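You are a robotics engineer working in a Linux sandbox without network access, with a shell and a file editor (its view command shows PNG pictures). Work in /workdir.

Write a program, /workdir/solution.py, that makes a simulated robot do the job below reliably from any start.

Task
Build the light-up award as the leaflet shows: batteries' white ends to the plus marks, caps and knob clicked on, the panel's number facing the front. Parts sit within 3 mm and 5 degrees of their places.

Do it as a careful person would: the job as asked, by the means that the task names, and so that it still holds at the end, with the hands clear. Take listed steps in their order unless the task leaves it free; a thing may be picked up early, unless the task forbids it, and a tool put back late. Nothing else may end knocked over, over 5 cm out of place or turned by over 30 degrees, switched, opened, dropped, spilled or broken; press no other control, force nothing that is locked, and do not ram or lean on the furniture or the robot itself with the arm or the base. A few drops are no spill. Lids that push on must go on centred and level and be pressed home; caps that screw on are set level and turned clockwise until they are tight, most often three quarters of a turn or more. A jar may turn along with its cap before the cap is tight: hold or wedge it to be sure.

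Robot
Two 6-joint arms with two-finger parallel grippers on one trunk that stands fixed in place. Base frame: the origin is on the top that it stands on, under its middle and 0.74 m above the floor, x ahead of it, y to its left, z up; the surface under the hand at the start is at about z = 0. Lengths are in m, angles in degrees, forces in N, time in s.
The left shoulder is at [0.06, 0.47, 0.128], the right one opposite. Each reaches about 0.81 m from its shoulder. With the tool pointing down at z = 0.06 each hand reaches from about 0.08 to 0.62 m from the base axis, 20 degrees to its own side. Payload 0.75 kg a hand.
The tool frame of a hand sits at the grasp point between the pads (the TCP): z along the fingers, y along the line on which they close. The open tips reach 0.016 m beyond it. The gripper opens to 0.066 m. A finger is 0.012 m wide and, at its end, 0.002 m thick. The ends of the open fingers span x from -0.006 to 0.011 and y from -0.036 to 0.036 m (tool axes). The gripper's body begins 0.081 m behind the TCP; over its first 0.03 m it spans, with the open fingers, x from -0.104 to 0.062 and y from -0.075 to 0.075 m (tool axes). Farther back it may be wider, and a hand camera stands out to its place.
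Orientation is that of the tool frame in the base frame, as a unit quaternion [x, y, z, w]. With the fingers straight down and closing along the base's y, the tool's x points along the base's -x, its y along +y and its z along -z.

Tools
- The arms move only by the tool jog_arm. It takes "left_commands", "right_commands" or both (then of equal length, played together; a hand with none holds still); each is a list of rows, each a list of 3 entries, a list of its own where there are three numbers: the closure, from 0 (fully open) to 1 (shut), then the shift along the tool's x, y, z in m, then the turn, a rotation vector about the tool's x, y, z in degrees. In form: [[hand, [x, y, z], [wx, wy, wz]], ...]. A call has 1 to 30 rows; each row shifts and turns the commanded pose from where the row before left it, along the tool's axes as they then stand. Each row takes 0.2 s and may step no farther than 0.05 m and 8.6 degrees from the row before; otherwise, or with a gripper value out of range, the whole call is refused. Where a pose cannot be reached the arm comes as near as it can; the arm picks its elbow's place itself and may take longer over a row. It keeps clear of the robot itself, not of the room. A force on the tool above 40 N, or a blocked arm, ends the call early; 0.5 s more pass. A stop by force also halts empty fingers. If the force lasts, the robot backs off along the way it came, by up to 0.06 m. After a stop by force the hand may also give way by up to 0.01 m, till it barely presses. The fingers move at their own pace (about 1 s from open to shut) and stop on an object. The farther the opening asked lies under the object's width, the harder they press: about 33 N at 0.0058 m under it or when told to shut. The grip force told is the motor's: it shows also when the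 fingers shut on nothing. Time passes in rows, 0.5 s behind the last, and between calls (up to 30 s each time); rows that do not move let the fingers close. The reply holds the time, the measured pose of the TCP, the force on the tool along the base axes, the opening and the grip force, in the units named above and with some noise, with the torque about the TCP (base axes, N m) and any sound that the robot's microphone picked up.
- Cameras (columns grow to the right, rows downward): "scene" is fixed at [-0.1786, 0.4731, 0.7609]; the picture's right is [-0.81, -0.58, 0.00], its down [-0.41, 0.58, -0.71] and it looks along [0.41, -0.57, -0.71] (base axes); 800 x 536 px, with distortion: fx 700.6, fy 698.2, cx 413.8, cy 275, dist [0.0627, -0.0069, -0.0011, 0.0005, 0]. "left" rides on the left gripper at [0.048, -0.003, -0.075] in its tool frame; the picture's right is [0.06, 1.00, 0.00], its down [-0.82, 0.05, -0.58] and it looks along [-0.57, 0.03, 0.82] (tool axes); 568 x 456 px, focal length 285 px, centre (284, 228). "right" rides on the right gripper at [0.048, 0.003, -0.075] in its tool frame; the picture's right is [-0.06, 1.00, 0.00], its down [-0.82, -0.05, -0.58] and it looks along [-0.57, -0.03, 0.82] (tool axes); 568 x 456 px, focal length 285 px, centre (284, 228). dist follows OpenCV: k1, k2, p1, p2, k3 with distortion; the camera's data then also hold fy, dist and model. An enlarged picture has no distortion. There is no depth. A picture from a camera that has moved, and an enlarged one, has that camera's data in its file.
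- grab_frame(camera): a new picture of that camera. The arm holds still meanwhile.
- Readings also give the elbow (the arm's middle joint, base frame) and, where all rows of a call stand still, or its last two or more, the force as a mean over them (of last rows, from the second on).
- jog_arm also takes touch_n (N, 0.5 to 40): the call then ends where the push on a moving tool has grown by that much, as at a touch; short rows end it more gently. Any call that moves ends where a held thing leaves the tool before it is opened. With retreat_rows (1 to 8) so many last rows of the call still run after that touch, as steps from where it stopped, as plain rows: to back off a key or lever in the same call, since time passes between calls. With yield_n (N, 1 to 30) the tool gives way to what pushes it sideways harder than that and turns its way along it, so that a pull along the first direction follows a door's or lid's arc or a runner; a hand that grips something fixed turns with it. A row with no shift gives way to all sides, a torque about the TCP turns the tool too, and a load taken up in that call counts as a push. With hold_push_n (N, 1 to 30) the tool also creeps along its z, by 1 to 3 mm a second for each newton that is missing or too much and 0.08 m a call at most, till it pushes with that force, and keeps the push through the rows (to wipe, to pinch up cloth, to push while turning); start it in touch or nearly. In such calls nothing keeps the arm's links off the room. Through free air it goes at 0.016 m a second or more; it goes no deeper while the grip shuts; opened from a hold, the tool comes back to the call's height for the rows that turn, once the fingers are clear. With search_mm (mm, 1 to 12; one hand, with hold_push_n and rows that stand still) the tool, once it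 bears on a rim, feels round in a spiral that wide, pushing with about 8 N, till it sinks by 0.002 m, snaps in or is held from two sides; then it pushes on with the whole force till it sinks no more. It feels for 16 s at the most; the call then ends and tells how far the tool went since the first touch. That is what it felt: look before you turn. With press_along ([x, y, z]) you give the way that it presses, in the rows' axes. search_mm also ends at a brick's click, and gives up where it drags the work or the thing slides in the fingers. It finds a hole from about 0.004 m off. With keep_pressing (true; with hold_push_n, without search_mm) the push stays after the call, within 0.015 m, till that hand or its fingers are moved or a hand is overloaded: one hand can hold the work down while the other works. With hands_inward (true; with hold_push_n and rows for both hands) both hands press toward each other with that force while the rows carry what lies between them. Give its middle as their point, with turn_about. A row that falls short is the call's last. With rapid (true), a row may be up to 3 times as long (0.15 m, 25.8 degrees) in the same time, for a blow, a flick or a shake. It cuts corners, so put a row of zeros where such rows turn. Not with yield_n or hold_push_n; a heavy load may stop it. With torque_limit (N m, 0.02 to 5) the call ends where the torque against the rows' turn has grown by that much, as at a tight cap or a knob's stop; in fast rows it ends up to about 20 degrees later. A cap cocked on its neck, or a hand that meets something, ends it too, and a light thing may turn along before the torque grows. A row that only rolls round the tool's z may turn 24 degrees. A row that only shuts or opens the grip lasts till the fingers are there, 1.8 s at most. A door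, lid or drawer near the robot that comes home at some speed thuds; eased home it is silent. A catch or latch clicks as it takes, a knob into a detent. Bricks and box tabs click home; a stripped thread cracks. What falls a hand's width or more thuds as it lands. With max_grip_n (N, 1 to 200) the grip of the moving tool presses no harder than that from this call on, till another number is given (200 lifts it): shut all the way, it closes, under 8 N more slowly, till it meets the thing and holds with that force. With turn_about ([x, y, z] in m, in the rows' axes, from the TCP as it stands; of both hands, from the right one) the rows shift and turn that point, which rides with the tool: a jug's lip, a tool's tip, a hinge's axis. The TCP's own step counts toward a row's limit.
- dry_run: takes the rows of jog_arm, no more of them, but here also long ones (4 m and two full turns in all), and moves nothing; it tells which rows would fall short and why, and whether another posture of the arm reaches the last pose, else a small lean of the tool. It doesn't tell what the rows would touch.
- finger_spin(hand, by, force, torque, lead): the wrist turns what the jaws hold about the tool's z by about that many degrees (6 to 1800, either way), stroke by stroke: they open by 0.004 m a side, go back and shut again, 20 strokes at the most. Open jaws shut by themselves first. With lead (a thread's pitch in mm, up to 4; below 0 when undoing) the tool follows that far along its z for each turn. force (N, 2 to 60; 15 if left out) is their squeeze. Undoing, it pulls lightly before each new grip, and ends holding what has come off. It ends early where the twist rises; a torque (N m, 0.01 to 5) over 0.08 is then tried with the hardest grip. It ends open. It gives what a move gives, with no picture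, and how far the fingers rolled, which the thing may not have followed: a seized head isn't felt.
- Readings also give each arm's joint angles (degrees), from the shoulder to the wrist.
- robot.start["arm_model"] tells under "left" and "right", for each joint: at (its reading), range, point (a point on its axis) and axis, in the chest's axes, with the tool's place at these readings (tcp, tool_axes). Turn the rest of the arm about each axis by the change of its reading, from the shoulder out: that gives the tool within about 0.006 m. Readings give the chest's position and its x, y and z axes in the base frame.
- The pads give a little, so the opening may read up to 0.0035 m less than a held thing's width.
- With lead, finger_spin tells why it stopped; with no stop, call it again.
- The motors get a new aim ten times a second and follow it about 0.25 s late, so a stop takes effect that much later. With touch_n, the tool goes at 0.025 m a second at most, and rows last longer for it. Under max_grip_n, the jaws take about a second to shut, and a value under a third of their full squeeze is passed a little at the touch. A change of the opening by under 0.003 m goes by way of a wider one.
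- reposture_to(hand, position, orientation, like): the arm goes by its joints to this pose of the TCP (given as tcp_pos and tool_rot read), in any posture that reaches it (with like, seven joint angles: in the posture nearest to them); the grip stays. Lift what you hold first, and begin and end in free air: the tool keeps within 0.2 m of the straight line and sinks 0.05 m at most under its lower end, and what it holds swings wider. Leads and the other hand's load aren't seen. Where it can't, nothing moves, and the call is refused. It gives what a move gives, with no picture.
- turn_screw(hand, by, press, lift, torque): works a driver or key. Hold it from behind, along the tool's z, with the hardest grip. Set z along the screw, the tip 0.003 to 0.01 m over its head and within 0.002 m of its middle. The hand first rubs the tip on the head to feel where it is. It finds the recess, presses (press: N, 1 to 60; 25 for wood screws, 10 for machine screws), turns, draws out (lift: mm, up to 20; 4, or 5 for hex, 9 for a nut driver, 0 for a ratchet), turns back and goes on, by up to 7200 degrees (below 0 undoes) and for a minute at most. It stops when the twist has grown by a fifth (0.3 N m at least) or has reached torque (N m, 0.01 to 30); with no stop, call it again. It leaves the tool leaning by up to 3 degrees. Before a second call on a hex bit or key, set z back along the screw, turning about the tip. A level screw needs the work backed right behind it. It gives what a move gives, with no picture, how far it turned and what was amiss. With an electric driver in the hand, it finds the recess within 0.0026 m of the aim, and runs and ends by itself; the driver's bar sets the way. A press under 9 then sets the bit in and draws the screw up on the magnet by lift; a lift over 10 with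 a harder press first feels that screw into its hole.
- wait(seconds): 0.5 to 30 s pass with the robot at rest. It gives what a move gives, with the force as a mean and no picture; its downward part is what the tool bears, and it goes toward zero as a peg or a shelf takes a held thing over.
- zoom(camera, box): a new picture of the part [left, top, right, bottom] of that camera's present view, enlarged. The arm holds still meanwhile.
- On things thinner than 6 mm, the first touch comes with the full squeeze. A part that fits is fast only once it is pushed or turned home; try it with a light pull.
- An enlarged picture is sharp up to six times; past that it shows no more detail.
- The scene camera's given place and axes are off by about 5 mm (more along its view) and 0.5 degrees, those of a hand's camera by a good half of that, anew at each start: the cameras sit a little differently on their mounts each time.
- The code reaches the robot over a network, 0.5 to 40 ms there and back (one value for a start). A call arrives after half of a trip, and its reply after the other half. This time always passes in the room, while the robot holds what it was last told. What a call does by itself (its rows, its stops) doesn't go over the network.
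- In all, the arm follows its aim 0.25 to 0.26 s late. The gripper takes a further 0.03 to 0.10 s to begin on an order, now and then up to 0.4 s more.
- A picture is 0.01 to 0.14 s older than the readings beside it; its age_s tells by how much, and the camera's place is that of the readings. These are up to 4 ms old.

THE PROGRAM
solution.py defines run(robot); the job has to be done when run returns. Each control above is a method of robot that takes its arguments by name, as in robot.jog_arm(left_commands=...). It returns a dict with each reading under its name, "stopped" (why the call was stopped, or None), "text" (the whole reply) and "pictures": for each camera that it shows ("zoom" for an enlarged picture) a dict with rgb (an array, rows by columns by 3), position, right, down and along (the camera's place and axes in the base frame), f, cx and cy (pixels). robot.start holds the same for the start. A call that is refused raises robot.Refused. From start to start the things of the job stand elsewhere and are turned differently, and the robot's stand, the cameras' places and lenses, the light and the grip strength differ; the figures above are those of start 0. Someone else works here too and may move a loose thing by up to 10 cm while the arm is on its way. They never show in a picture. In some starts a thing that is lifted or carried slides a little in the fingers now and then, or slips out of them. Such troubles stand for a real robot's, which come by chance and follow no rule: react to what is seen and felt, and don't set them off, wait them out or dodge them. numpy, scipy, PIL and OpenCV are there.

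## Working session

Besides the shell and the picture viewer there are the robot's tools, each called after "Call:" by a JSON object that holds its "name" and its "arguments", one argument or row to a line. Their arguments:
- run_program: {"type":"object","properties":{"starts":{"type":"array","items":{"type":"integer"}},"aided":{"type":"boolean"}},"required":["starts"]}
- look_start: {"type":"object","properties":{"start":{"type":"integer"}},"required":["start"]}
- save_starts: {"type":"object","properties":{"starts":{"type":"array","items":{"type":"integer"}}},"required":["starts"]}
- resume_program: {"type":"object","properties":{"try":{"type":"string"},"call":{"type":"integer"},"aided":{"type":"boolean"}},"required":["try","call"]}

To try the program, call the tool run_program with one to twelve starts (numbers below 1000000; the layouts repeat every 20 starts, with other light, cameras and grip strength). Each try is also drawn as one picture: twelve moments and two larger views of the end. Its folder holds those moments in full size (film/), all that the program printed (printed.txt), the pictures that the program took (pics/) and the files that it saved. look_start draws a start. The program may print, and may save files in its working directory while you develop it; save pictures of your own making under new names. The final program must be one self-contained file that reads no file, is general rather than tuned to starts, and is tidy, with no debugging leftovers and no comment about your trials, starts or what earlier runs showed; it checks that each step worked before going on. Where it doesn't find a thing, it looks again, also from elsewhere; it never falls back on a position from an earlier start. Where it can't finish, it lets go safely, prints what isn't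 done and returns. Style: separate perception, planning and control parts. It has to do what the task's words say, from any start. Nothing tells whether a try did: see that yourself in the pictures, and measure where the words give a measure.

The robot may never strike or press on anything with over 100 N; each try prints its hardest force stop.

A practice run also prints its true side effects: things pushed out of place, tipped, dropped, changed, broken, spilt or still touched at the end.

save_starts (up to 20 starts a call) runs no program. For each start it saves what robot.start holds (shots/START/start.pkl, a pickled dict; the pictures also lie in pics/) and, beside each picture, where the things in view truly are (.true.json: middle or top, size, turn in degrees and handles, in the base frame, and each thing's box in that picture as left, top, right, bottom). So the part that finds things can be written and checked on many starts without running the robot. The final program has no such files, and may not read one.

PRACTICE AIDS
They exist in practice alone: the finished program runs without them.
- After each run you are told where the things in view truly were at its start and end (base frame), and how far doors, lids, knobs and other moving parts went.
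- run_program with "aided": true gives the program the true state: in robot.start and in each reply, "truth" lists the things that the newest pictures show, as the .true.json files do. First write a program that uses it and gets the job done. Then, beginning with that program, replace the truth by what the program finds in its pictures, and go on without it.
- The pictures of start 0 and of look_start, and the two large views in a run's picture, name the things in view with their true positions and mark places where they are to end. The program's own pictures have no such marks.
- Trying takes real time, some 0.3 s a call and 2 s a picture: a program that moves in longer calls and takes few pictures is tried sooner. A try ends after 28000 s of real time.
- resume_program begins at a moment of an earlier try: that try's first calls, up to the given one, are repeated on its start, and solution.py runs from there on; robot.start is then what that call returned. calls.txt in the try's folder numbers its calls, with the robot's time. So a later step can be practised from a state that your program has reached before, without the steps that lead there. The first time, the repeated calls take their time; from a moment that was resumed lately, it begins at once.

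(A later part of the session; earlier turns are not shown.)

```bash
cd /workdir/dev; cat s00_head.py s05_kin.py
```

```text
"""Builds the light-up award: LED bar, batteries, cover, caps, knob, panel.

The arms' readings are only roughly true, so every grasp and every insertion is steered by the hand's own camera,
in which 3-D edge models of the part and of its seat are fitted.

Sections: geometry, the kit and the hand (models), perception, planning, control, the job.
Units are metres and radians; the drawings of the parts are given in millimetres.
"""
import collections
import copy
import itertools
import math

import cv2
import numpy as np
from scipy.optimize import least_squares
from scipy.spatial import ConvexHull
from scipy.spatial.transform import Rotation

MM = 0.001
DEG = math.pi / 180


# ======================================================================================================================
# Geometry
# ======================================================================================================================

X_AXIS, Y_AXIS, Z_AXIS = np.eye(3)


def turn(vector):
    """Rotation matrix of a rotation vector."""
    return cv2.Rodrigues(np.asarray(vector, float))[0]


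def turn_vector(rotation):
    return Rotation.from_matrix(rotation).as_rotvec()


def rot_x(angle):
    return turn(X_AXIS * angle)


def rot_y(angle):
    return turn(Y_AXIS * angle)


def rot_z(angle):
    return turn(Z_AXIS * angle)


def pose(position=(0, 0, 0), rotation=None):
    result = np.eye(4)
    result[:3, 3] = position
    if rotation is not None:
        result[:3, :3] = rotation
    return result


def inverse(frame):
    return pose(-frame[:3, :3].T @ frame[:3, 3], frame[:3, :3].T)


def apply(frame, points):
    return np.asarray(points, float) @ frame[:3, :3].T + frame[:3, 3]


def shifted(frame, offset):
    """The frame moved by an offset given in its parent's axes."""
    return pose(frame[:3, 3] + offset, frame[:3, :3])


def raised(frame, height):
    return shifted(frame, Z_AXIS * height)


def stepped(frame, step):
    """The frame shifted and turned by six numbers, in its own axes."""
    return frame @ pose(step[:3], turn(step[3:]))


def step_between(first, second):
    between = inverse(first) @ second
    return np.r_[between[:3, 3], turn_vector(between[:3, :3])]


def difference(first, second, point=(0, 0, 0)):
    """From one frame to another: the shift of a point that rides with them, and the turn, in the parent's axes."""
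    return np.r_[apply(second, point) - apply(first, point), turn_vector(second[:3, :3] @ first[:3, :3].T)]


def blend(first, second, share):
    return stepped(first, step_between(first, second) * share)


def unit(vector):
    vector = np.asarray(vector, float)
    return vector / np.maximum(np.linalg.norm(vector, axis=-1, keepdims=True), 1e-12)


def heading(vector):
    return math.atan2(vector[1], vector[0])


def wrapped(angle):
    return (angle + math.pi) % (2 * math.pi) - math.pi


def angle_between(first, second):
    return math.acos(np.clip(unit(first) @ unit(second), -1, 1))


def turn_onto(first, second):
    """The least rotation that takes one direction onto another."""
    return turn(unit(np.cross(first, second)) * angle_between(first, second))


def rectangle(x0, x1, y0, y1):
    return np.array([[x0, y0], [x1, y0], [x1, y1], [x0, y1]], float)


def circle(x, y, radius, sides=24):
    angles = np.arange(sides) * 2 * math.pi / sides
    return np.c_[x + radius * np.cos(angles), y + radius * np.sin(angles)]


def rounded(x0, x1, y0, y1, radius):
    centres = rectangle(x0 + radius, x1 - radius, y0 + radius, y1 - radius)
    quarter = np.linspace(0, math.pi / 2, 6)
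    return np.vstack([centre + radius * np.c_[np.cos(quarter + start), np.sin(quarter + start)]
                      for centre, start in zip(centres, np.array([2, 3, 0, 1]) * math.pi / 2)])


class Solid:
    """A convex body, kept as the planes that bound it."""

    def __init__(self, corners):
        self.corners = np.asarray(corners, float)
        planes = ConvexHull(self.corners).equations
        self.planes = planes[np.unique(planes.round(6), axis=0, return_index=True)[1]]

    def skin(self, spacing):
        """Points spread over the body's surface."""
        points = []
        for first, second, third in self.corners[ConvexHull(self.corners).simplices]:
            count = math.ceil(max(np.linalg.norm([second - first, third - first, third - second], axis=1)) / spacing)
            points += [first + (along * (second - first) + across * (third - first)) / count
                       for along in range(count + 1) for across in range(count + 1 - along)]
        points = np.array(points)
        return np.vstack([self.corners, points[np.unique((points / spacing).round(), axis=0, return_index=True)[1]]])

    def ahead_of(self, place, depth):
        """The corners of that part of the placed body which lies beyond a depth along z."""
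        corners = apply(place, self.corners)
        far, near = corners[corners[:, 2] > depth], corners[corners[:, 2] <= depth]
        cuts = far[:, None] + (near - far[:, None]) * (far[:, None, 2:] - depth) / (far[:, None, 2:] - near[:, 2:])
        return np.vstack([far, cuts.reshape(-1, 3)])

    def gap(self, points):
        """A lower bound of each point's distance from the body; negative inside it."""
        return (points @ self.planes[:, :3].T + self.planes[:, 3]).max(axis=-1)

    def hides(self, eye, points, margin):
        """Which points are hidden from the eye by the body grown by the margin."""
        at_eye = self.planes[:, :3] @ eye + self.planes[:, 3] - margin
        rate = (points - eye) @ self.planes[:, :3].T
        rate[np.abs(rate) < 1e-12] = 1e-12
        crossing = -at_eye / rate
        enters = np.where(rate < 0, crossing, 0).max(axis=1)
        leaves = np.where(rate > 0, crossing, 1).min(axis=1)
        return np.maximum(enters, 0) < np.minimum(leaves, 1)


class Shape:
    """A thing's drawing: the edges that pictures show of it, and the solids that hide them or are in the way."""

    def __init__(self, spacing=2.0):
        self.spacing = spacing
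        self.edges = np.zeros((0, 14))      # point, tangent, the two faces' normals, outline only, weight
        self.solids = []

    def edge(self, start, end, normals, outline_only=False, weight=1.0):
        start, end = np.asarray(start, float), np.asarray(end, float)
        length = np.linalg.norm(end - start)
        count = max(1, round(length / self.spacing))
        points = start + np.outer((np.arange(count) + 0.5) / count, end - start)
        rest = np.r_[unit(end - start), normals[0], normals[1], outline_only,
                     weight * min(1.0, length / count / self.spacing)]
        self.edges = np.vstack([self.edges, np.c_[points * MM, np.tile(rest, (count, 1))]])

    def ring(self, outline, z, facing=1, pocket=False, weight=1.0, frame=np.eye(3)):
        """The edge between a level face (facing up or down) and the wall along a counter-clockwise outline."""
        for start, end in zip(outline, np.roll(outline, -1, axis=0)):
            wall = unit([end[1] - start[1], start[0] - end[0], 0]) * (-1 if pocket else 1)
            self.edge(frame @ [*start, z], frame @ [*end, z], (frame @ wall, frame @ Z_AXIS * facing), weight=weight)

    def uprights(self, outline, z0, z1, weight=1.0, frame=np.eye(3)):
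        sides = np.roll(outline, -1, axis=0) - outline
        walls = unit(np.c_[sides[:, 1], -sides[:, 0], np.zeros(len(sides))]) @ frame.T
        for corner, before, after in zip(outline, np.roll(walls, 1, axis=0), walls):
            self.edge(frame @ [*corner, z0], frame @ [*corner, z1], (before, after), before @ after > 0.7, weight)

    def solid(self, outline, z0, z1, frame=np.eye(3)):
        self.solids.append(Solid([frame @ [x, y, z] * MM for x, y in outline for z in (z0, z1)]))

    def block(self, x0, x1, y0, y1, z0, z1):
        self.solid(rectangle(x0, x1, y0, y1), z0, z1)

    def prism(self, outline, z0, z1, weight=1.0, foot=1.0, frame=np.eye(3)):
        self.ring(outline, z1, weight=weight, frame=frame)
        if foot:
            self.ring(outline, z0, facing=-1, weight=weight * foot, frame=frame)
        self.uprights(outline, z0, z1, weight, frame)
        self.solid(outline, z0, z1, frame)

    def lathe(self, profile, sharp, weights=None, frame=np.eye(3), sides=32):
        """A convex body of revolution from (radius, z) pairs, bottom first; sharp lists those that show as a crease."""
        profile = np.array(profile, float)
        slopes = np.diff(np.vstack([[0, profile[0, 1]], profile, [0, profile[-1, 1]]]), axis=0)
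        weights = np.ones(len(profile)) if weights is None else weights

        def spun(angle, radius, z):
            return frame @ [radius * math.cos(angle), radius * math.sin(angle), z]

        def normal(angle, index):
            return unit(spun(angle, slopes[index, 1], -slopes[index, 0]))

        step = 2 * math.pi / sides
        for angle, (index, point) in itertools.product(np.arange(sides) * step, enumerate(profile)):
            self.edge(spun(angle, *point), spun(angle + step, *point),
                      (normal(angle + step / 2, index), normal(angle + step / 2, index + 1)),
                      index not in sharp, weights[index])
            if index:
                self.edge(spun(angle, *profile[index - 1]), spun(angle, *point),
                          (normal(angle - step / 2, index), normal(angle + step / 2, index)), True, weights[index - 1])
        self.solids.append(Solid([spun(angle, *point) * MM for angle in np.arange(12) * math.pi / 6
                                  for point in profile]))

    def corners(self):
        return np.vstack([solid.corners for solid in self.solids])

    def skin(self, spacing):
        return np.vstack([solid.skin(spacing) for solid in self.solids])

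    def seen_edges(self, eye):
        """The rows of the edges that show from a point in the shape's own frame."""
        to_eye = eye - self.edges[:, :3]
        first = (to_eye * self.edges[:, 6:9]).sum(axis=1) > 0
        second = (to_eye * self.edges[:, 9:12]).sum(axis=1) > 0
        edges = self.edges[np.where(self.edges[:, 12] > 0, first != second, first | second)]
        for solid in self.solids:
            edges = edges[~solid.hides(eye, edges[:, :3], -0.15 * MM)]
        return edges


class Arm:
    """One arm's joints (waist, shoulder, elbow, forearm roll, wrist pitch, wrist roll; signed as the right arm's),
    and its calibration: what to add to the joints' readings, and where the camera sits on the tool."""

    UPPER_ARM = np.array([0.0595, 0.0, 0.3])
    FOREARM = 0.3
    WRIST = 0.1997
    LOWEST = np.array([-170, -100, 14, -170, -100, -170]) * DEG
    HIGHEST = np.array([170, 66, 170, 170, 122, 170]) * DEG

    def __init__(self, side, start):
        self.side = side
        self.signs = np.array([-1, 1, 1, -1, 1, -1]) if side == 'left' else np.ones(6)
        self.shoulder = np.array(start['arm_model'][side]['point'][1]) + np.round(start['chest position'], 3)
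        self.offsets = np.zeros(6)
        self.mount = np.eye(4)

    def from_reading(self, angles):
        return np.delete(angles, 2) * DEG * self.signs

    def chain(self, joints):
        """Where each joint is, where its axis points, and the tool's pose."""
        waist = rot_z(joints[0])
        upper = waist @ rot_y(joints[1])
        fore = upper @ rot_y(joints[2])
        rolled = fore @ rot_z(joints[3])
        tool = rolled @ rot_y(joints[4]) @ rot_z(joints[5])
        elbow = self.shoulder + upper @ self.UPPER_ARM
        wrist = elbow + fore[:, 2] * self.FOREARM
        points = np.array([self.shoulder, self.shoulder, elbow, wrist, wrist, wrist])
        axes = np.array([Z_AXIS, waist[:, 1], waist[:, 1], fore[:, 2], rolled[:, 1], tool[:, 2]])
        return points, axes, pose(wrist + tool[:, 2] * self.WRIST, tool)

    def tool(self, joints):
        return self.chain(joints)[2]

    def rates(self, joints, point=(0, 0, 0)):
        """How a point that rides with the tool shifts, and how the tool turns, for a unit turn of each joint."""
        points, axes, tool = self.chain(joints)
        return np.vstack([np.cross(axes, apply(tool, point) - points).T, axes.T])

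    def refined(self, joints, tool, trust):
        """Joint angles corrected to agree with a reading of the tool's pose."""
        rates = self.rates(joints)
        weighted = rates.T @ trust
        return joints + np.linalg.solve(weighted @ rates + np.eye(6) / (0.04 * DEG) ** 2,
                                        weighted @ difference(self.tool(joints), tool))

    def solve(self, tool):
        """The elbow-up joints for a tool pose, or None where the arm is too short; limits are not looked at."""
        wrist = tool[:3, 3] - tool[:3, 2] * self.WRIST - self.shoulder
        upper, crank = np.linalg.norm(self.UPPER_ARM), math.atan2(self.UPPER_ARM[0], self.UPPER_ARM[2])
        cosine = (wrist @ wrist - upper ** 2 - self.FOREARM ** 2) / (2 * upper * self.FOREARM)
        if abs(cosine) > 1:
            return None
        bend = math.acos(cosine)
        lean = (math.atan2(math.hypot(*wrist[:2]), wrist[2])
                - math.atan2(self.FOREARM * math.sin(bend), upper + self.FOREARM * cosine))
        hand = (rot_z(heading(wrist)) @ rot_y(lean + bend)).T @ tool[:3, :3]
        return np.array([heading(wrist), lean - crank, bend + crank, heading(hand[:, 2]),
                         math.acos(np.clip(hand[2, 2], -1, 1)), math.atan2(hand[2, 1], -hand[2, 0])])

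    def leeway(self, joints):
        """How far the joint nearest to a limit is from it; below zero where the pose is out of reach."""
        if joints is None:
            return -1.0
        read = joints - self.offsets
        straight_wrist, straight_elbow = read[4] - 20 * DEG, read[2] - 26 * DEG
        return min((read - self.LOWEST).min(), (self.HIGHEST - read).min(), straight_wrist, straight_elbow)

    def reach(self, tool, leeway=0.0):
        joints = self.solve(tool)
        return joints if self.leeway(joints) >= leeway else None
```

```bash
cd /workdir/dev; cat s10_kit.py s11_parts.py s12_kinds.py
```

```text
# ======================================================================================================================
# The kit and the hand, drawn in millimetres
# The base's frame stands under its middle: x to the back, y to the left, z up.
# ======================================================================================================================

BOARD_TOP = 0.015
RIM, FLOOR = 28, 6
POSTS = ((18, 81), (18, -81))
SHAFT = (-28, -81)
PINS = ((POSTS[0], 3.95, 43.7), (POSTS[1], 3.95, 43.7), (SHAFT, 2.97, 44.7))       # centre, radius, top
BOARD = (-140, 180, -420, 420)
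LEAFLET_LEAN = 27 * DEG


def draw_pin(shape, centre, radius, top, foot, foot_weight=1.0):
    shape.ring(circle(*centre, radius - 0.85, 16), top, weight=2)
    shape.ring(circle(*centre, radius, 16), foot, facing=-1, weight=foot_weight)
    shape.uprights(circle(*centre, radius), foot, top - 0.8)
    shape.solid(circle(*centre, radius, 8), foot, top - 0.8)
    return shape


def draw_base():
    shape, top = Shape(2.5), RIM - 0.5
    outline, cavity = rounded(-50.9, 50.9, -94.9, 94.9, 8), rounded(-41.1, 41.1, -68.1, 68.1, 4)
    shape.ring(outline, top)
    shape.ring(outline, 0, facing=-1, weight=0.5)
    shape.uprights(outline, 0, top)
    shape.ring(cavity, top, pocket=True)
    shape.ring(cavity, FLOOR, pocket=True, weight=0.5)
    shape.solid(rectangle(-45, 45, -90, 90), 0, FLOOR)
    for pin in PINS:
        draw_pin(shape, *pin, foot=top)
    cross = np.vstack([np.array([(1.4, 1.4), (1.4, 5), (-1.4, 5)]) @ rot_z(-quarter * math.pi / 2)[:2, :2]
                       for quarter in range(4)])
    bracket = np.array([(11.8, 48.1), (11.8, 66.8), (-11.8, 66.8), (-11.8, 48.1), (-7.9, 48.1), (-7.9, 60.9),
                        (7.9, 60.9), (7.9, 48.1)])
    for side in (-1, 1):
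        shape.solid(rectangle(41.1 * side, 50.9 * side, -88, 88), 0, top)
        shape.solid(rounded(-50.9, 50.9, *sorted((68.1 * side, 94.9 * side)), 8)[[0, 5, 6, 11, 12, 17, 18, 23]], 0, top)
        shape.solid(rectangle(-50.9, 50.9, 68.1 * side, 80 * side), 0, top)
        bay = 27.5 * side
        shape.ring(rectangle(-1.4, 1.4, bay + 10, bay + 20), FLOOR, weight=2)
        shape.ring(cross + [0, bay - 15], FLOOR, weight=2)
        shape.ring(bracket * side + [18, 0], 12.5)
        shape.ring(bracket * side + [18, 0], FLOOR, facing=-1, weight=0.5)
        shape.solid(rectangle(6.2, 29.8, 60.9 * side, 66.8 * side), FLOOR, 12.5)
        for x in (6.2, 25.9):
            shape.solid(rectangle(x, x + 3.9, 48.1 * side, 66.8 * side), FLOOR, 12.5)
        for y in (bay - 17, bay + 17):
            shape.prism(rectangle(-25.1, -10.9, y - 2.9, y + 2.9), FLOOR, 9.6, weight=0.5, foot=0)
            for x in (-28.55, -10.25):
                shape.prism(rectangle(x, x + 2.8, y - 2.9, y + 2.9), FLOOR, 17.2, foot=0.5)
        shape.prism(rectangle(*sorted((52.4 * side, 61.9 * side)), -71.1, 71.1), 0, 9, weight=0.15)
        shape.prism(rectangle(-38, 38, *sorted((96.4 * side, 105.9 * side))), 0, 9, weight=0.15)
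    for y in (-55, 0, 55):
        shape.prism(rectangle(-22.9, -13.1, y - 1, y + 1), FLOOR, 20.4, foot=0)
    return shape


BASE = draw_base()
PIN_SHAPES = [draw_pin(Shape(0.6), *pin, foot=36, foot_weight=0) for pin in PINS]       # what sticks out of the cover


def draw_bar():
    shape = Shape(2)
    shape.prism(rectangle(-6.8, 6.8, -59.8, 59.8), 0.6, 13.4, weight=0.6, foot=0.5)
    shape.prism(rectangle(-6.1, 6.1, -58.8, 58.8), 13.4, 15.85, weight=0.6, foot=0)
    for y in np.arange(-49, 50, 14):
        shape.ring(rectangle(-2, 2, y - 2, y + 2), 15.9, weight=1.5)
    return shape


def draw_battery():
    """Its white end, with the nub, points toward -y."""
    shape, lying = Shape(1.2), rot_x(math.pi / 2)
    shape.lathe([(6.7, -25.25), (7.2, -24.75), (7.25, 8.6), (7.25, 23.25), (6.75, 23.75)], (0, 2, 4), frame=lying)
    shape.lathe([(2.7, 23.75), (2.7, 25.25)], (1,), weights=(0.5, 0.5), frame=lying, sides=12)
    return shape


def draw_cover():
    shape = Shape(2.5)
    shape.prism(rounded(-50.95, 50.95, -94.9, 94.9, 8), 0.4, 7.95)
    shape.prism(rounded(6.1, 29.9, -59.9, 59.9, 4), 7.95, 21.9, foot=0.5)
    shape.ring(rectangle(14.44, 21.56, -50.85, 50.85), 21.9, pocket=True, weight=1.5)
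    for centre, radius in ((POSTS[0], 4.8), (POSTS[1], 4.8), (SHAFT, 4.2)):
        shape.ring(circle(*centre, radius, 16), 7.95, pocket=True, weight=2)
    return shape


def draw_cap():
    shape = Shape(1)
    shape.lathe([(9.52, 0), (9.52, 10), (8.06, 12.85)], sharp=(0, 2))
    return shape


def draw_knob():
    shape = Shape(1)
    shape.lathe([(11.35, 0), (11.35, 14.5), (10.08, 16.2)], sharp=(0, 2), weights=(0.5, 0.5, 1.5))
    return shape


def draw_panel():
    """The panel's face is drawn as seen from the front: to the right, and up."""
    shape, face = Shape(3), np.array([[0, 0, -1], [-1, 0, 0], [0, 1, 0]], float)
    shape.prism(np.vstack([[(-50, 0), (50, 0)], circle(0, 84, 50, 48)[:25]]), -2.95, 2.95, frame=face)
    star = np.where(np.arange(10)[:, None] % 2, circle(0, 0, 10.8, 10), circle(0, 0, 27, 10))
    shape.ring(star @ rot_z(-math.pi / 2)[:2, :2] + [0, 95.7], 3.1, frame=face)
    shape.ring(rectangle(-36.2, 36.2, 35.5, 38.3), 3.1, frame=face)
    return shape


def draw_stand():
    shape = Shape(2.5)
    shape.prism(rectangle(-14, 14, -60, 60), 0, 22)
    shape.ring(rectangle(-4, 4, -52.2, 52.2), 22, pocket=True)
    return shape


def draw_leaflet():
    """Its frame stands under the middle of its lower edge; it leans back on a strut."""
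    shape, face = Shape(8), rot_y(LEAFLET_LEAN) @ np.array([[0, 0, -1], [-1, 0, 0], [0, 1, 0]], float)
    shape.prism(rectangle(-210, 210, 0, 297), -1, 0, frame=face)
    top = face @ [0, 297, 0]
    shape.solids = [Solid(np.array([(x, y, z) for y in (-210, 210) for x, z in ((0.5, 0), top[::2], (195, 0))]) * MM)]
    return shape


def draw_table():
    shape = Shape()
    shape.block(-1000, 1500, -1500, 1500, -100, 0)
    return shape


def draw_trunk():
    """The robot's mast and the feet of its arms."""
    shape = Shape()
    shape.solid(circle(0, 0, 60, 8), 0, 80)
    shape.solid(circle(0, 0, 42, 8), 0, 1000)
    for y in (-470, 470):
        shape.solid(circle(60, y, 108, 8), 0, 22)
        shape.solid(circle(60, y, 70, 8), 0, 170)
    return shape


def draw_board():
    """The board with its rails and pegs, in the base's frame."""
    shape = Shape()
    shape.block(*BOARD, -15, 0)
    for y in (-190, -300):
        shape.block(34, 116, y - 5, y + 5, 0, 8)
    for x, y in itertools.product((-23, -39, -73, -89), (183, 217)):
        shape.block(x - 2, x + 2, y - 3.5, y + 3.5, 0, 4)
    return shape


def draw_finger(side):
    """A finger in the tool's frame, with the jaws shut."""
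    shape = Shape(1)
    tip = np.array([(-1.8, 0, 16.5), (8.5, 0, 16.5), (8.5, 1.9, 16.5), (-1.8, 1.9, 16.5)]) * [1, side, 1]
    root = np.array([(-17, 3.4, -58), (28, 3.4, -58), (28, 22.5, -58), (-17, 22.5, -58)]) * [1, side, 1]
    inward, toward_camera = -Y_AXIS * side, unit([1, 0, 0.26])
    shape.edge(tip[0], tip[1], (inward, Z_AXIS), weight=2)
    shape.edge(tip[1], tip[2], (toward_camera, Z_AXIS), weight=4)
    shape.edge(tip[0], tip[0] + 0.4 * (root[0] - tip[0]), (inward, -X_AXIS))
    shape.edge(tip[2], tip[2] + 0.3 * (root[2] - tip[2]), (toward_camera, -inward))
    shape.solids.append(Solid(np.vstack([tip, root]) * MM))
    knuckle = np.array([(-18, -81), (22, -81), (29, -54), (29, -48), (25, -42), (-13, -42)])
    shape.solids.append(Solid(np.array([(x, y * side, z) for x, z in knuckle for y in (4, 28)]) * MM))
    shape.block(-22, 22, 4 * side, 42 * side, -81, -66)
    return shape


def draw_hand():
    """The gripper's body and its two camera housings, in the tool's frame."""
    shape = Shape()
    shape.block(-30, 32, -75, 75, -112, -81)
    shape.block(30, 64, -14, 14, -115, -78)
    shape.block(-115, -55, -24, 24, -145, -88)
    shape.block(-60, 35, -32, 32, -150, -100)
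    shape.block(-35, 35, -35, 35, -235, -150)
    return shape


def draw_link():
    """An upper arm or a forearm, along z."""
    shape = Shape()
    shape.block(-42, 42, -45, 45, -30, 320)
    return shape


TABLE, TRUNK, BOARD_SHAPE, HAND, LINK = draw_table(), draw_trunk(), draw_board(), draw_hand(), draw_link()
FINGERS = {side: draw_finger(side) for side in (-1, 1)}
FINGERTIPS = np.array([3.4, 0, 16.5]) * MM       # midway between the fingers' ends
FULL_OPENING = 0.066
DOWN = rot_y(math.pi)


def fingers_at(tool, opening):
    return [(finger, tool @ pose([0, side * opening / 2, 0])) for side, finger in FINGERS.items()]


def at(x=0, y=0, z=0, rotation=None):
    return pose(np.array([x, y, z]) * MM, rotation)


class Kind:
    """A kind of thing: its drawing, its look from above as (paint, outline) patches, the yaws at which that look is
    sought, and the poses in which the thing rests on the ground under it."""

    def __init__(self, name, shape, patches, yaws, rests):
        self.name, self.shape, self.patches, self.rests = name, shape, patches, rests
        self.yaws = np.array(yaws) * DEG
        corners = shape.corners()
        self.middle = (corners.min(axis=0) + corners.max(axis=0)) / 2
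        self.radius = np.linalg.norm(corners - self.middle, axis=1).max()


class Part(Kind):
    """A kind of part of the kit.

    twins: the turns that leave the part as it is; seats: where it belongs, in the base's frame; lead_in: how far above
    its seat it first meets it; push: the force that sends it home."""

    def __init__(self, *look, grips, twins, seats, lead_in, push):
        super().__init__(*look)
        self.grips = sorted(grips, key=lambda grip: grip.cost)
        self.twins, self.seats, self.lead_in, self.push = twins, seats, lead_in * MM, push
        self.skin = self.shape.skin(8 * MM)
        self.foot = np.r_[self.middle[:2], self.skin[:, 2].min()]


Grip = collections.namedtuple('Grip', 'tool width cost')      # the tool's pose is given in the part's frame


def pinches(width, depth, along=0, centre=(0, 0), yaw=90, cost=0.0):
    """Grips from above with the fingertips at a depth and some way toward the camera, leaning by various tilts."""
    return [Grip(at(*centre, depth + 5 * abs(math.sin(tilt * DEG)), rot_z((yaw + side) * DEG) @ DOWN)
                 @ at(along, rotation=rot_y(tilt * DEG)) @ pose(-FINGERTIPS), width * MM, cost + (tilt / 20) ** 2)
            for side in (0, 180) for tilt in (0, -10, 10, -20, 20, -28, 28, -35, 35, -42, 42)]


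AS_IT_IS, HALF_TURN = at(), at(rotation=rot_z(math.pi))
ANY_YAW = [at(rotation=rot_z(yaw * DEG)) for yaw in range(0, 360, 15)]

BASE_KIND = Kind('base', BASE, [('walnut', rectangle(-51, 51, -95, 95))], range(0, 180, 5), [AS_IT_IS, HALF_TURN])
LEAFLET = Kind('leaflet', draw_leaflet(), [('paper', rectangle(4, 14, -210, 210))], range(-30, 31, 2), [AS_IT_IS])
STAND = Kind('stand', draw_stand(), [('pine', rectangle(-14, 14, -60, 60))], range(0, 180, 10), [AS_IT_IS])
BAR = Part('LED bar', draw_bar(), [('white', rectangle(-7, 7, -60, 60))], range(0, 180, 6), [AS_IT_IS],
           grips=pinches(14, 4, 12) + pinches(14, 4, 32, cost=0.5) + pinches(14, 4, -25, cost=2)
           + pinches(14, 4, 48, cost=2),
           twins=[AS_IT_IS, HALF_TURN], seats=[at(18, 0, FLOOR)], lead_in=6.5, push=14)
BATTERY = Part('battery', draw_battery(), [('teal', rectangle(-7, 7, -9, 25)), ('white', rectangle(-7, 7, -24, -9))],
               range(0, 360, 12), [at(z=7.25)],
               grips=pinches(14.5, -4.5) + pinches(50.5, -4.5, yaw=0, cost=1) + pinches(14.5, -4.5, 15, cost=1)
               + pinches(14.5, -4.5, -15, cost=1),
               twins=[AS_IT_IS], seats=[at(-18, 27.5, 17.25), at(-18, -27.5, 17.25)], lead_in=10.5, push=14)
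COVER = Part('cover', draw_cover(), [('pine', rectangle(-51, 51, -95, 95))], range(0, 180, 5),
             [at(z=6), at(z=6) @ HALF_TURN],
             grips=pinches(24, 10.5, centre=(18, 0)), twins=[AS_IT_IS], seats=[at(z=RIM)], lead_in=16, push=12)
CAP = Part('cap', draw_cap(), [('brass', circle(0, 0, 9.5))], [0], [AS_IT_IS],
           grips=pinches(19, 3.5), twins=ANY_YAW, seats=[at(*post, 36) for post in POSTS], lead_in=8, push=22)
KNOB = Part('knob', draw_knob(), [('dark', circle(0, 0, 11.4))], [0], [AS_IT_IS],
            grips=pinches(22.8, 5), twins=ANY_YAW, seats=[at(*SHAFT, 36)], lead_in=9, push=22)
PANEL = Part('panel', draw_panel(), [], [0], [AS_IT_IS],
             grips=pinches(6, 100, 12), twins=[AS_IT_IS], seats=[at(18, 0, 22)], lead_in=28, push=12)
ORDER = (BAR, BATTERY, COVER, CAP, KNOB, PANEL)


class Thing:
    """Something on the table: where it was last seen, and its seat in the base's frame once it is built in."""

    def __init__(self, kind, place=None):
        self.kind, self.place, self.seat = kind, place, None


class Bench:
    """All that is known of the table."""

    def __init__(self):
        self.base, self.leaflet, self.stand = Thing(BASE_KIND), Thing(LEAFLET), Thing(STAND)
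        self.parts = [Thing(kind) for kind in ORDER for _ in kind.seats]
        self.casts = {}

    def of_kind(self, kind):
        return [thing for thing in self.parts if thing.kind is kind]

    def placed(self, but=()):
        """The shapes of all known things, each with its pose."""
        return [(thing.kind.shape, thing.place) for thing in [self.base, self.leaflet, self.stand] + self.parts
                if thing.place is not None and thing not in but]

    def solids(self, but=()):
        board = [] if self.base.place is None else [(BOARD_SHAPE, self.base.place)]
        return [(TABLE, AS_IT_IS), (TRUNK, AS_IT_IS)] + board + self.placed(but)

    def screens(self):
        """What is left out of the pictures when things are sought."""
        return [(TRUNK, AS_IT_IS)] + ([] if self.leaflet.place is None else [(LEAFLET.shape, self.leaflet.place)])

    def ground(self, flat):
        """The height of the table or the board at each point."""
        if self.base.place is None:
            return np.full(flat.shape[:-1], BOARD_TOP)
        x, y = np.moveaxis((flat - self.base.place[:2, 3]) @ self.base.place[:2, :2], -1, 0) / MM
        return BOARD_TOP * ((x > BOARD[0]) & (x < BOARD[1]) & (y > BOARD[2]) & (y < BOARD[3]))

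    def grounded(self, kind, place):
        """A roughly measured pose, set level on the ground; the cover may lean on a rail and is left as it is."""
        if kind is COVER:
            return place
        ground = self.ground(place[:2, 3]) if kind is not LEAFLET else 0.0
        return pose([*place[:2, 3], ground], rot_z(heading(place[:3, 1]) - math.pi / 2)) @ kind.rests[0]
```

```bash
cd /workdir/dev; cat s40_hand.py s55_gauge.py s60_job.py
```

```text
# ======================================================================================================================
# Control: one soft arm with its gripper and camera
# ======================================================================================================================

class Setback(Exception):
    """A step did not go as planned; the job looks again and repeats it."""


class Hand:
    """Moves an arm in true poses: it keeps track of the command and of the joints' friction."""

    PLAY = np.array([0.3, 2.1, 0.7, 0.4, 0.55, 0.4]) * DEG          # a turning joint trails its command by half of this
    SLACK = np.array([0.1, 0.8, 0.2, 0.12, 0.16, 0.12]) * DEG       # half of what a command surely has to make up
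    SCATTER = np.array([0.04, 0.13, 0.1, 0.1, 0.12, 0.12]) * DEG    # a nudged joint sticks and slips by about this
    DROOP = np.array([0, 0.3, 0.2, 0, 0, 0]) * DEG
    STIFFNESS = np.array([90, 430, 400, 80, 73, 20])                # N m / rad
    SHOULDER_FRICTION = 1.7                                         # N m, as it shows in the force reading
    TOUCH = 4.0                                                     # N

    def __init__(self, robot, side):
        self.robot, self.side = robot, side
        self.arm = Arm(side, robot.start)
        self.sounds = []
        self.take(robot.start)
        self.command, self.way, self.lost = self.reading.copy(), np.zeros(6), False
        self.closure = 0.0
        self.lens = View.of(robot.start['pictures'][side])
        self.given_mount = inverse(self.arm.tool(self.reading)) @ self.lens.camera
        self.arm.mount = self.given_mount.copy()
        self.held, self.hold = None, None       # the thing in the fingers, and its pose in the tool's frame

    # ---- readings

    def take(self, reply):
        """Keeps a reply's readings; joints and pose, each rounded, together give finer joint angles."""
        tool = pose(reply[f'{self.side}_tcp_pos'], Rotation.from_quat(reply[f'{self.side}_tool_rot']).as_matrix())
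        self.reading = self.arm.refined(self.arm.from_reading(reply[f'{self.side}_joint angles']), tool,
                                        looseness(0.07 * MM, 0.05 * DEG))
        self.width = reply[f'{self.side}_width']
        self.force = np.array(reply.get(f'{self.side}_mean force', reply[f'{self.side}_force']))
        self.sounds += [reply['heard']] if 'heard' in reply else []

    @property
    def joints(self):
        return self.reading + self.arm.offsets

    @property
    def tool(self):
        return self.arm.tool(self.joints)

    @property
    def bearing(self):
        """The force with which the tool bears down on something, beyond what the shoulder's friction explains."""
        lever = self.arm.rates(self.joints)[:3, 1]
        return (-lever @ self.force - self.SHOULDER_FRICTION) / max(abs(lever[2]), 0.1)

    def body(self):
        points, _, tool = self.arm.chain(self.joints)
        links = [(LINK, pose(start, turn_onto(Z_AXIS, end - start))) for start, end in (points[1:3], points[2:4])]
        return [(HAND, tool)] + fingers_at(tool, self.width) + links

    def load(self):
        return [(self.held.kind.shape, self.tool @ self.hold)] if self.held else []

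    # ---- pictures

    def look(self, box=None):
        if box is None:
            picture = self.robot.grab_frame(camera=self.side)['pictures'][self.side]
        else:
            picture = self.robot.zoom(camera=self.side, box=box)['pictures']['zoom']
        self.reading = self.arm.refined(self.reading, camera_pose(picture) @ inverse(self.given_mount),
                                        looseness(0.01 * MM, 0.005 * DEG))
        return HandView(picture, self.arm, self.reading, self.width)

    def look_at(self, points, margin):
        """A picture of some points and a margin around them, enlarged as far as they allow."""
        self.lens.camera, size = self.tool @ self.arm.mount, self.lens.size
        pixels, border = self.lens.project(points), margin / self.lens.pixel_size(points.mean(axis=0))
        low, high = np.clip([pixels.min(axis=0) - border, pixels.max(axis=0) + border], 0, size)
        share = max(((high - low) / size).max(), 1 / 6)
        if share > 0.85:
            return self.look()
        corner = np.clip((low + high - share * size) / 2, 0, (1 - share) * size)
        return self.look([int(value) for value in (*corner, *(corner + share * size))])

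    # ---- moves

    def send(self, commands, rest=1, **options):
        """Plays a list of commanded postures as rows, then so many rows that stand still."""
        rows, tool = [], self.arm.tool(self.command)
        for joints in commands:
            goal = self.arm.tool(joints)
            step = step_between(tool, goal)
            count = math.ceil(max(np.linalg.norm(step[:3]) / 0.045, np.linalg.norm(step[3:]) / (8.4 * DEG), 1e-6))
            for part in [blend(tool, goal, (index + 1) / count) for index in range(count)]:
                step = step_between(tool, part)
                rows.append([self.closure, step[:3].tolist(), (step[3:] / DEG).tolist()])
                tool = part
            self.command = joints
        rows += [[self.closure, [0, 0, 0], [0, 0, 0]]] * rest
        for first in range(0, len(rows), 30):
            reply = self.robot.jog_arm(**{f'{self.side}_commands': rows[first:first + 30]}, **options)
            self.take(reply)
            trouble = reply['stopped'] or next((text for name, text in reply.items() if 'out of reach' in name), None)
            if trouble:
                self.command, self.way, self.lost = self.reading.copy(), np.zeros(6), True
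                raise Setback(f'the {self.side} arm stopped: {trouble}')

    def follow(self, *legs):
        """Runs along lists of postures, pausing between them, each joint commanded ahead by what friction takes."""
        commands, before = [], self.joints
        for leg in legs:
            for joints in leg:
                self.way = np.where(np.abs(joints - before) > 0.05 * DEG, np.sign(joints - before), self.way)
                commands.append(joints - self.arm.offsets - self.DROOP + 0.45 * self.way * self.PLAY)
                before = joints
            commands.append(commands[-1])
        self.send(commands)
        if self.bearing < 2:
            self.command = self.command + (0.9 if self.lost else 0.2) * (self.joints - before)
            self.lost = False

    def slide(self, goal):
        path = straight_path(self.arm, self.joints, goal)
        if path is None:
            raise Setback(f'the {self.side} arm cannot reach its goal')
        self.follow(path)

    def rise(self, height):
        self.slide(raised(self.tool, height))

    def nudge(self, change):
        """Turns joints by small amounts; one that turns back is first taken through most of its friction."""
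        way = np.where(np.abs(change) > 0.01 * DEG, np.sign(change), self.way)
        slack, self.way = (way - self.way) * self.SLACK, way
        self.send([self.command + change + slack], rest=2)

    def relax(self):
        """Takes the strain off all joints but the shoulder, so that their friction holds them where they are."""
        way = self.way * np.eye(6)[1]
        slack, self.way = (way - self.way) * self.SLACK, way
        self.send([self.command + slack], rest=2)

    def miss(self, goal, point, height=0.0):
        """How far a point on the tool is from standing a height above its place in a goal, and how each joint changes
        that. Above is meant along the shoulder's arc, so that the shoulder alone can bring it down on the goal."""
        rates, up = self.arm.rates(self.joints, point), np.eye(6)[2]
        slant = np.eye(6) - np.outer(rates[:, 1] / rates[2, 1] - up, up)
        return slant @ difference(self.tool, goal, point) + up * height, slant @ rates

    def height_over(self, goal, point):
        return -difference(self.tool, goal, point)[2]

    def aim(self, goal, point, tolerance, height=0.0, joints=range(6), rounds=6):
        """Nudges as few of some joints as will do, until the miss is within a tolerance."""
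        sets = [np.isin(range(6), chosen) for count in range(1, 7) for chosen in itertools.combinations(joints, count)]
        for _ in range(rounds):
            error, rates = self.miss(goal, point, height)
            error, rates = error / tolerance, rates / tolerance[:, None]
            if np.linalg.norm(error) < 1:
                return True
            changes = [np.linalg.lstsq(rates * used, error, rcond=1e-6)[0] * used for used in sets]
            left = [np.sum((error - rates @ change) ** 2) + 0.5 * np.sum((rates * self.SCATTER * used) ** 2)
                    for used, change in zip(sets, changes)]
            self.nudge(changes[np.argmin(left)])
        return np.linalg.norm(self.miss(goal, point, height)[0] / tolerance) < 1

    def sink_to(self, goal, point, height):
        """Lowers the tool by the shoulder alone, until it is no higher than that above a goal; False if it is held up."""
        for _ in range(15):
            above = self.height_over(goal, point) - height
            if above <= 0 or self.bearing > self.TOUCH:
                return above <= 0
            self.nudge(np.eye(6)[1] * np.clip(0.6 * above, 1.5 * MM, 4 * MM) / -self.arm.rates(self.joints)[2, 1])
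        return False

    def push_down(self, force, floor):
        """Moves the tool straight down until it bears with a force or something clicks, though not below a floor."""
        heard = len(self.sounds)
        for _ in range(30):
            if self.bearing >= force or self.tool[2, 3] < floor or len(self.sounds) > heard:
                break
            rates = self.arm.rates(self.joints)
            if self.bearing < self.TOUCH:
                change = np.linalg.solve(rates, np.eye(6)[2] * -3 * MM)
            else:
                change = -rates[2] * min(force + 2 - self.bearing, 8) / self.STIFFNESS
            self.send([self.command + change], rest=2)

    def ease_off(self):
        for _ in range(3):
            if self.bearing > self.TOUCH:
                self.send([self.command + self.arm.rates(self.joints)[2] * self.bearing / self.STIFFNESS], rest=2)

    # ---- the gripper

    def open_to(self, width):
        self.held = None
        self.closure = float(np.clip(1 - width / FULL_OPENING, 0, 1))
        self.send([], rest=2)

    def shut(self):
        self.closure = 1.0
        self.send([], rest=3)


# ======================================================================================================================
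# Perception: measuring a part in the fingers, and its seat
# ======================================================================================================================

def measure(view, shape, guess, reach, trust, blockers=(), yaws=(0,)):
    guesses = [pose(guess[:3, 3], rot_z(yaw * DEG) @ guess[:3, :3]) for yaw in yaws]
    return match_shape(view, shape, guesses, reach, trust, blockers)


def weigh_up(hand):
    """Measures how the held part sits between the fingers."""
    shape, place = hand.load()[0]
    view = hand.look_at(apply(place, shape.corners()), 6 * MM)
    axes = np.kron(np.eye(2), hand.hold[:3, :3])
    trust = axes.T @ looseness(np.array([2, 1, 2]) * MM, np.array([1, 4, 1]) * DEG) @ axes
    fit = measure(view, shape, view.tool @ hand.hold, 4 * MM, trust)
    if fit.support < 0.4:
        raise Setback(f'the {hand.held.kind.name} does not sit in the fingers as it should')
    hand.hold = inverse(view.tool) @ fit.place


class Gauge:
    """Keeps track of where the base is as one hand's own readings have it."""

    def __init__(self, bench, hand):
        self.bench, self.hand, self.base = bench, hand, bench.base.place

    def built_in(self):
        return [(thing.kind.shape, self.base @ thing.seat) for thing in self.bench.parts if thing.seat is not None]

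    def sight_base(self):
        """Finds the base by its own edges or, once that is on, by those of the cover."""
        cover, view = self.bench.of_kind(COVER)[0], self.hand.look()
        shape, offset = (BASE, AS_IT_IS) if cover.seat is None else (COVER.shape, cover.seat)
        above = [(other, place) for other, place in self.built_in()
                 if shape is BASE or other not in (BAR.shape, BATTERY.shape, COVER.shape)]
        pins = [] if shape is BASE else [(pin, self.base) for pin in PIN_SHAPES]
        fit = measure(view, shape, self.base @ offset, 6 * MM, looseness(2 * MM, 0.7 * DEG),
                      above + pins + self.hand.load())
        if fit.support < 0.45 or fit.count < 30:
            raise Setback('the base is not where it should be')
        self.base = fit.place @ inverse(offset)
        return view

    def sight_pin(self, seat):
        """The seat on a pin; the cover, by which the base was found, has some play around the pins."""
        pin = min(PIN_SHAPES, key=lambda pin: np.linalg.norm(pin.corners().mean(axis=0) - seat[:3, 3]))
        view = self.hand.look_at(apply(self.base, pin.corners()), 8 * MM)
        fit = measure(view, pin, self.base, 2.5 * MM, looseness(np.array([1, 1, 0.15]) * MM, 0.01 * DEG),
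                      self.hand.load())
        return inverse(self.base) @ fit.place @ seat if fit.support > 0.5 else seat


# ======================================================================================================================
# The job
# ======================================================================================================================

SIGHTING_HEIGHT = 0.025


def tolerance(sideways, upward, tilt, yaw):
    return np.array([sideways * MM, sideways * MM, upward * MM, tilt * DEG, tilt * DEG, yaw * DEG])


def squared_up(hold, grip):
    """A part's pose in the tool's frame once the jaws have centred it and turned it flat against them."""
    across = grip.tool[:3, 1]
    rotation = turn_onto(hold[:3, :3] @ across, Y_AXIS) @ hold[:3, :3]
    pinched = apply(grip.tool, FINGERTIPS)
    return pose(apply(hold, pinched) * [1, 0, 1] - rotation @ pinched, rotation)


class Builder:
    def __init__(self, robot):
        self.bench = Bench()
        self.crew = Crew(robot, self.bench)
        self.scout = Scout(self.crew)

    def build(self):
        if self.bench.base.place is None:
            self.scout.survey()
        for kind in ORDER:
            for seat in kind.seats:
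                if not any(thing.seat is not None and np.linalg.norm(thing.seat[:3, 3] - seat[:3, 3]) < 0.01
                           for thing in self.bench.of_kind(kind)):
                    self.install(kind, seat)
        for hand in self.crew.hands:
            self.crew.park(hand)

    def install(self, kind, seat):
        for _ in range(3):
            loose = [thing for thing in self.bench.of_kind(kind) if thing.seat is None]
            try:
                for thing in loose:
                    if thing.place is None:
                        self.scout.search(thing)
                goal = self.bench.base.place @ seat
                ways = [(thing, *plan_way(self.crew.arms, self.bench, thing, goal)) for thing in loose]
                thing, handling, direct = min(ways, key=lambda way: way[1].cost + 5 * (not way[2]) if way[1] else 99)
                if handling is None:
                    raise Setback(f'no hand can get at the {kind.name}')
                hand = self.crew.hands[self.crew.arms.index(handling.arm)]
                self.crew.park(self.crew.other(hand))
                gauge = Gauge(self.bench, hand)
                if kind is COVER and direct:
                    hand.open_to(FULL_OPENING)
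                    self.crew.go(hand, raised(handling.goal @ handling.grip.tool, kind.lead_in + SIGHTING_HEIGHT))
                    gauge.sight_base()
                if not self.pick(hand, thing, handling):
                    self.scout.search(thing)
                elif direct:
                    self.insert(hand, thing, handling, gauge)
                    return
                else:
                    self.set_down(hand, thing, handling)
            except Setback as setback:
                print(setback)
                raise

    def pick(self, hand, thing, handling):
        kind, grip, start = thing.kind, handling.grip, handling.start
        hand.open_to(grip.width + APPROACH_GAP)
        shape = STAND.shape if kind is PANEL else kind.shape
        for _ in range(3):
            self.crew.go(hand, raised(start @ grip.tool, HOVER))
            view = hand.look_at(apply(start, shape.corners()), 0.016)
            trust = upright_trust(start, [0.01, 0.01, 0.003], np.array([1.5, 1.5, 6]) * DEG)
            fit = measure(view, shape, start, 0.013, trust, self.bench.placed(but=[thing, self.bench.stand]),
                          (0, -5, 5) if len(kind.twins) < 3 else (0,))
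            if fit.support < 0.55:
                return False
            shift, start = difference(start, fit.place, kind.middle), upright(kind, fit.place)
            thing.place = start
            if np.linalg.norm(shift[:3]) < 6 * MM and np.linalg.norm(shift[3:]) < 6 * DEG:
                break
        goal = start @ grip.tool
        hand.slide(raised(goal, 0.02))
        hand.slide(raised(goal, 4 * MM))
        hand.aim(goal, FINGERTIPS, tolerance(1.8, 4, 2.5, 2.5), 3 * MM, rounds=3)
        hand.sink_to(goal, FINGERTIPS, 1 * MM)
        hand.shut()
        if abs(hand.width + 0.0015 - grip.width) > 0.0035:
            raise Setback(f'the fingers did not get the {kind.name}')
        hand.held, hand.hold = thing, squared_up(inverse(hand.tool) @ start, grip)
        hand.rise(HOVER if kind is PANEL else 0.025)
        weigh_up(hand)
        return True

    def set_down(self, hand, thing, handling):
        goal = handling.goal @ inverse(hand.hold)
        self.crew.go(hand, raised(goal, 0.03))
        hand.slide(raised(goal, 3 * MM))
        hand.push_down(hand.TOUCH, goal[2, 3] - 8 * MM)
        thing.place = hand.tool @ hand.hold
        hand.open_to(handling.grip.width + RELEASE_GAP)
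        hand.rise(HOVER)

    def insert(self, hand, thing, handling, gauge):
        kind, seat = thing.kind, inverse(self.bench.base.place) @ handling.goal
        fine = tolerance(0.4, 50, 2, 0.35 if kind.radius > 0.05 else 1 if kind is BATTERY else 20)
        rough = tolerance(1.5, 4, 1, 1 if len(kind.twins) < 3 else 20)
        aimed = seat

        def entry():
            return gauge.base @ raised(aimed, kind.lead_in) @ inverse(hand.hold)

        self.crew.go(hand, raised(entry(), SIGHTING_HEIGHT))
        for attempt in range(4):
            weigh_up(hand)
            if kind is not COVER:
                gauge.sight_base()
            if kind in (CAP, KNOB):
                aimed = gauge.sight_pin(seat)
            point = apply(hand.hold, kind.foot)
            hand.slide(raised(entry(), 9 * MM))
            hand.aim(entry(), point, rough, 9 * MM, rounds=3)
            hand.sink_to(entry(), point, 5 * MM)
            weigh_up(hand)
            if kind not in (COVER, CAP, KNOB):
                gauge.sight_base()
            point = apply(hand.hold, kind.foot)
            for _ in range(3):
                hand.aim(entry(), point, fine, joints=(0, 3, 4, 5))
                hand.relax()
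                if hand.aim(entry(), point, 1.2 * fine, rounds=0):
                    break
            if hand.sink_to(entry(), point, -3 * MM):
                break
            weigh_up(hand)
            hand.slide(raised(entry(), SIGHTING_HEIGHT))
        else:
            raise Setback(f'the {kind.name} does not go in')
        hand.push_down(kind.push, entry()[2, 3] - kind.lead_in - 8 * MM)
        hand.ease_off()
        hand.open_to(handling.grip.width + RELEASE_GAP)
        thing.seat, thing.place = seat, self.bench.base.place @ seat
        hand.rise(HOVER)
        self.check(hand, thing, gauge)

    def check(self, hand, thing, gauge):
        view = gauge.sight_base()
        place = gauge.base @ thing.seat
        fit = measure(view, thing.kind.shape, place, 6 * MM, looseness(3 * MM, 3 * DEG),
                      [(BASE, gauge.base)] if thing.kind in (BAR, BATTERY) else [])
        return step_between(place, fit.place)


def run(robot):
    Builder(robot).build()
```

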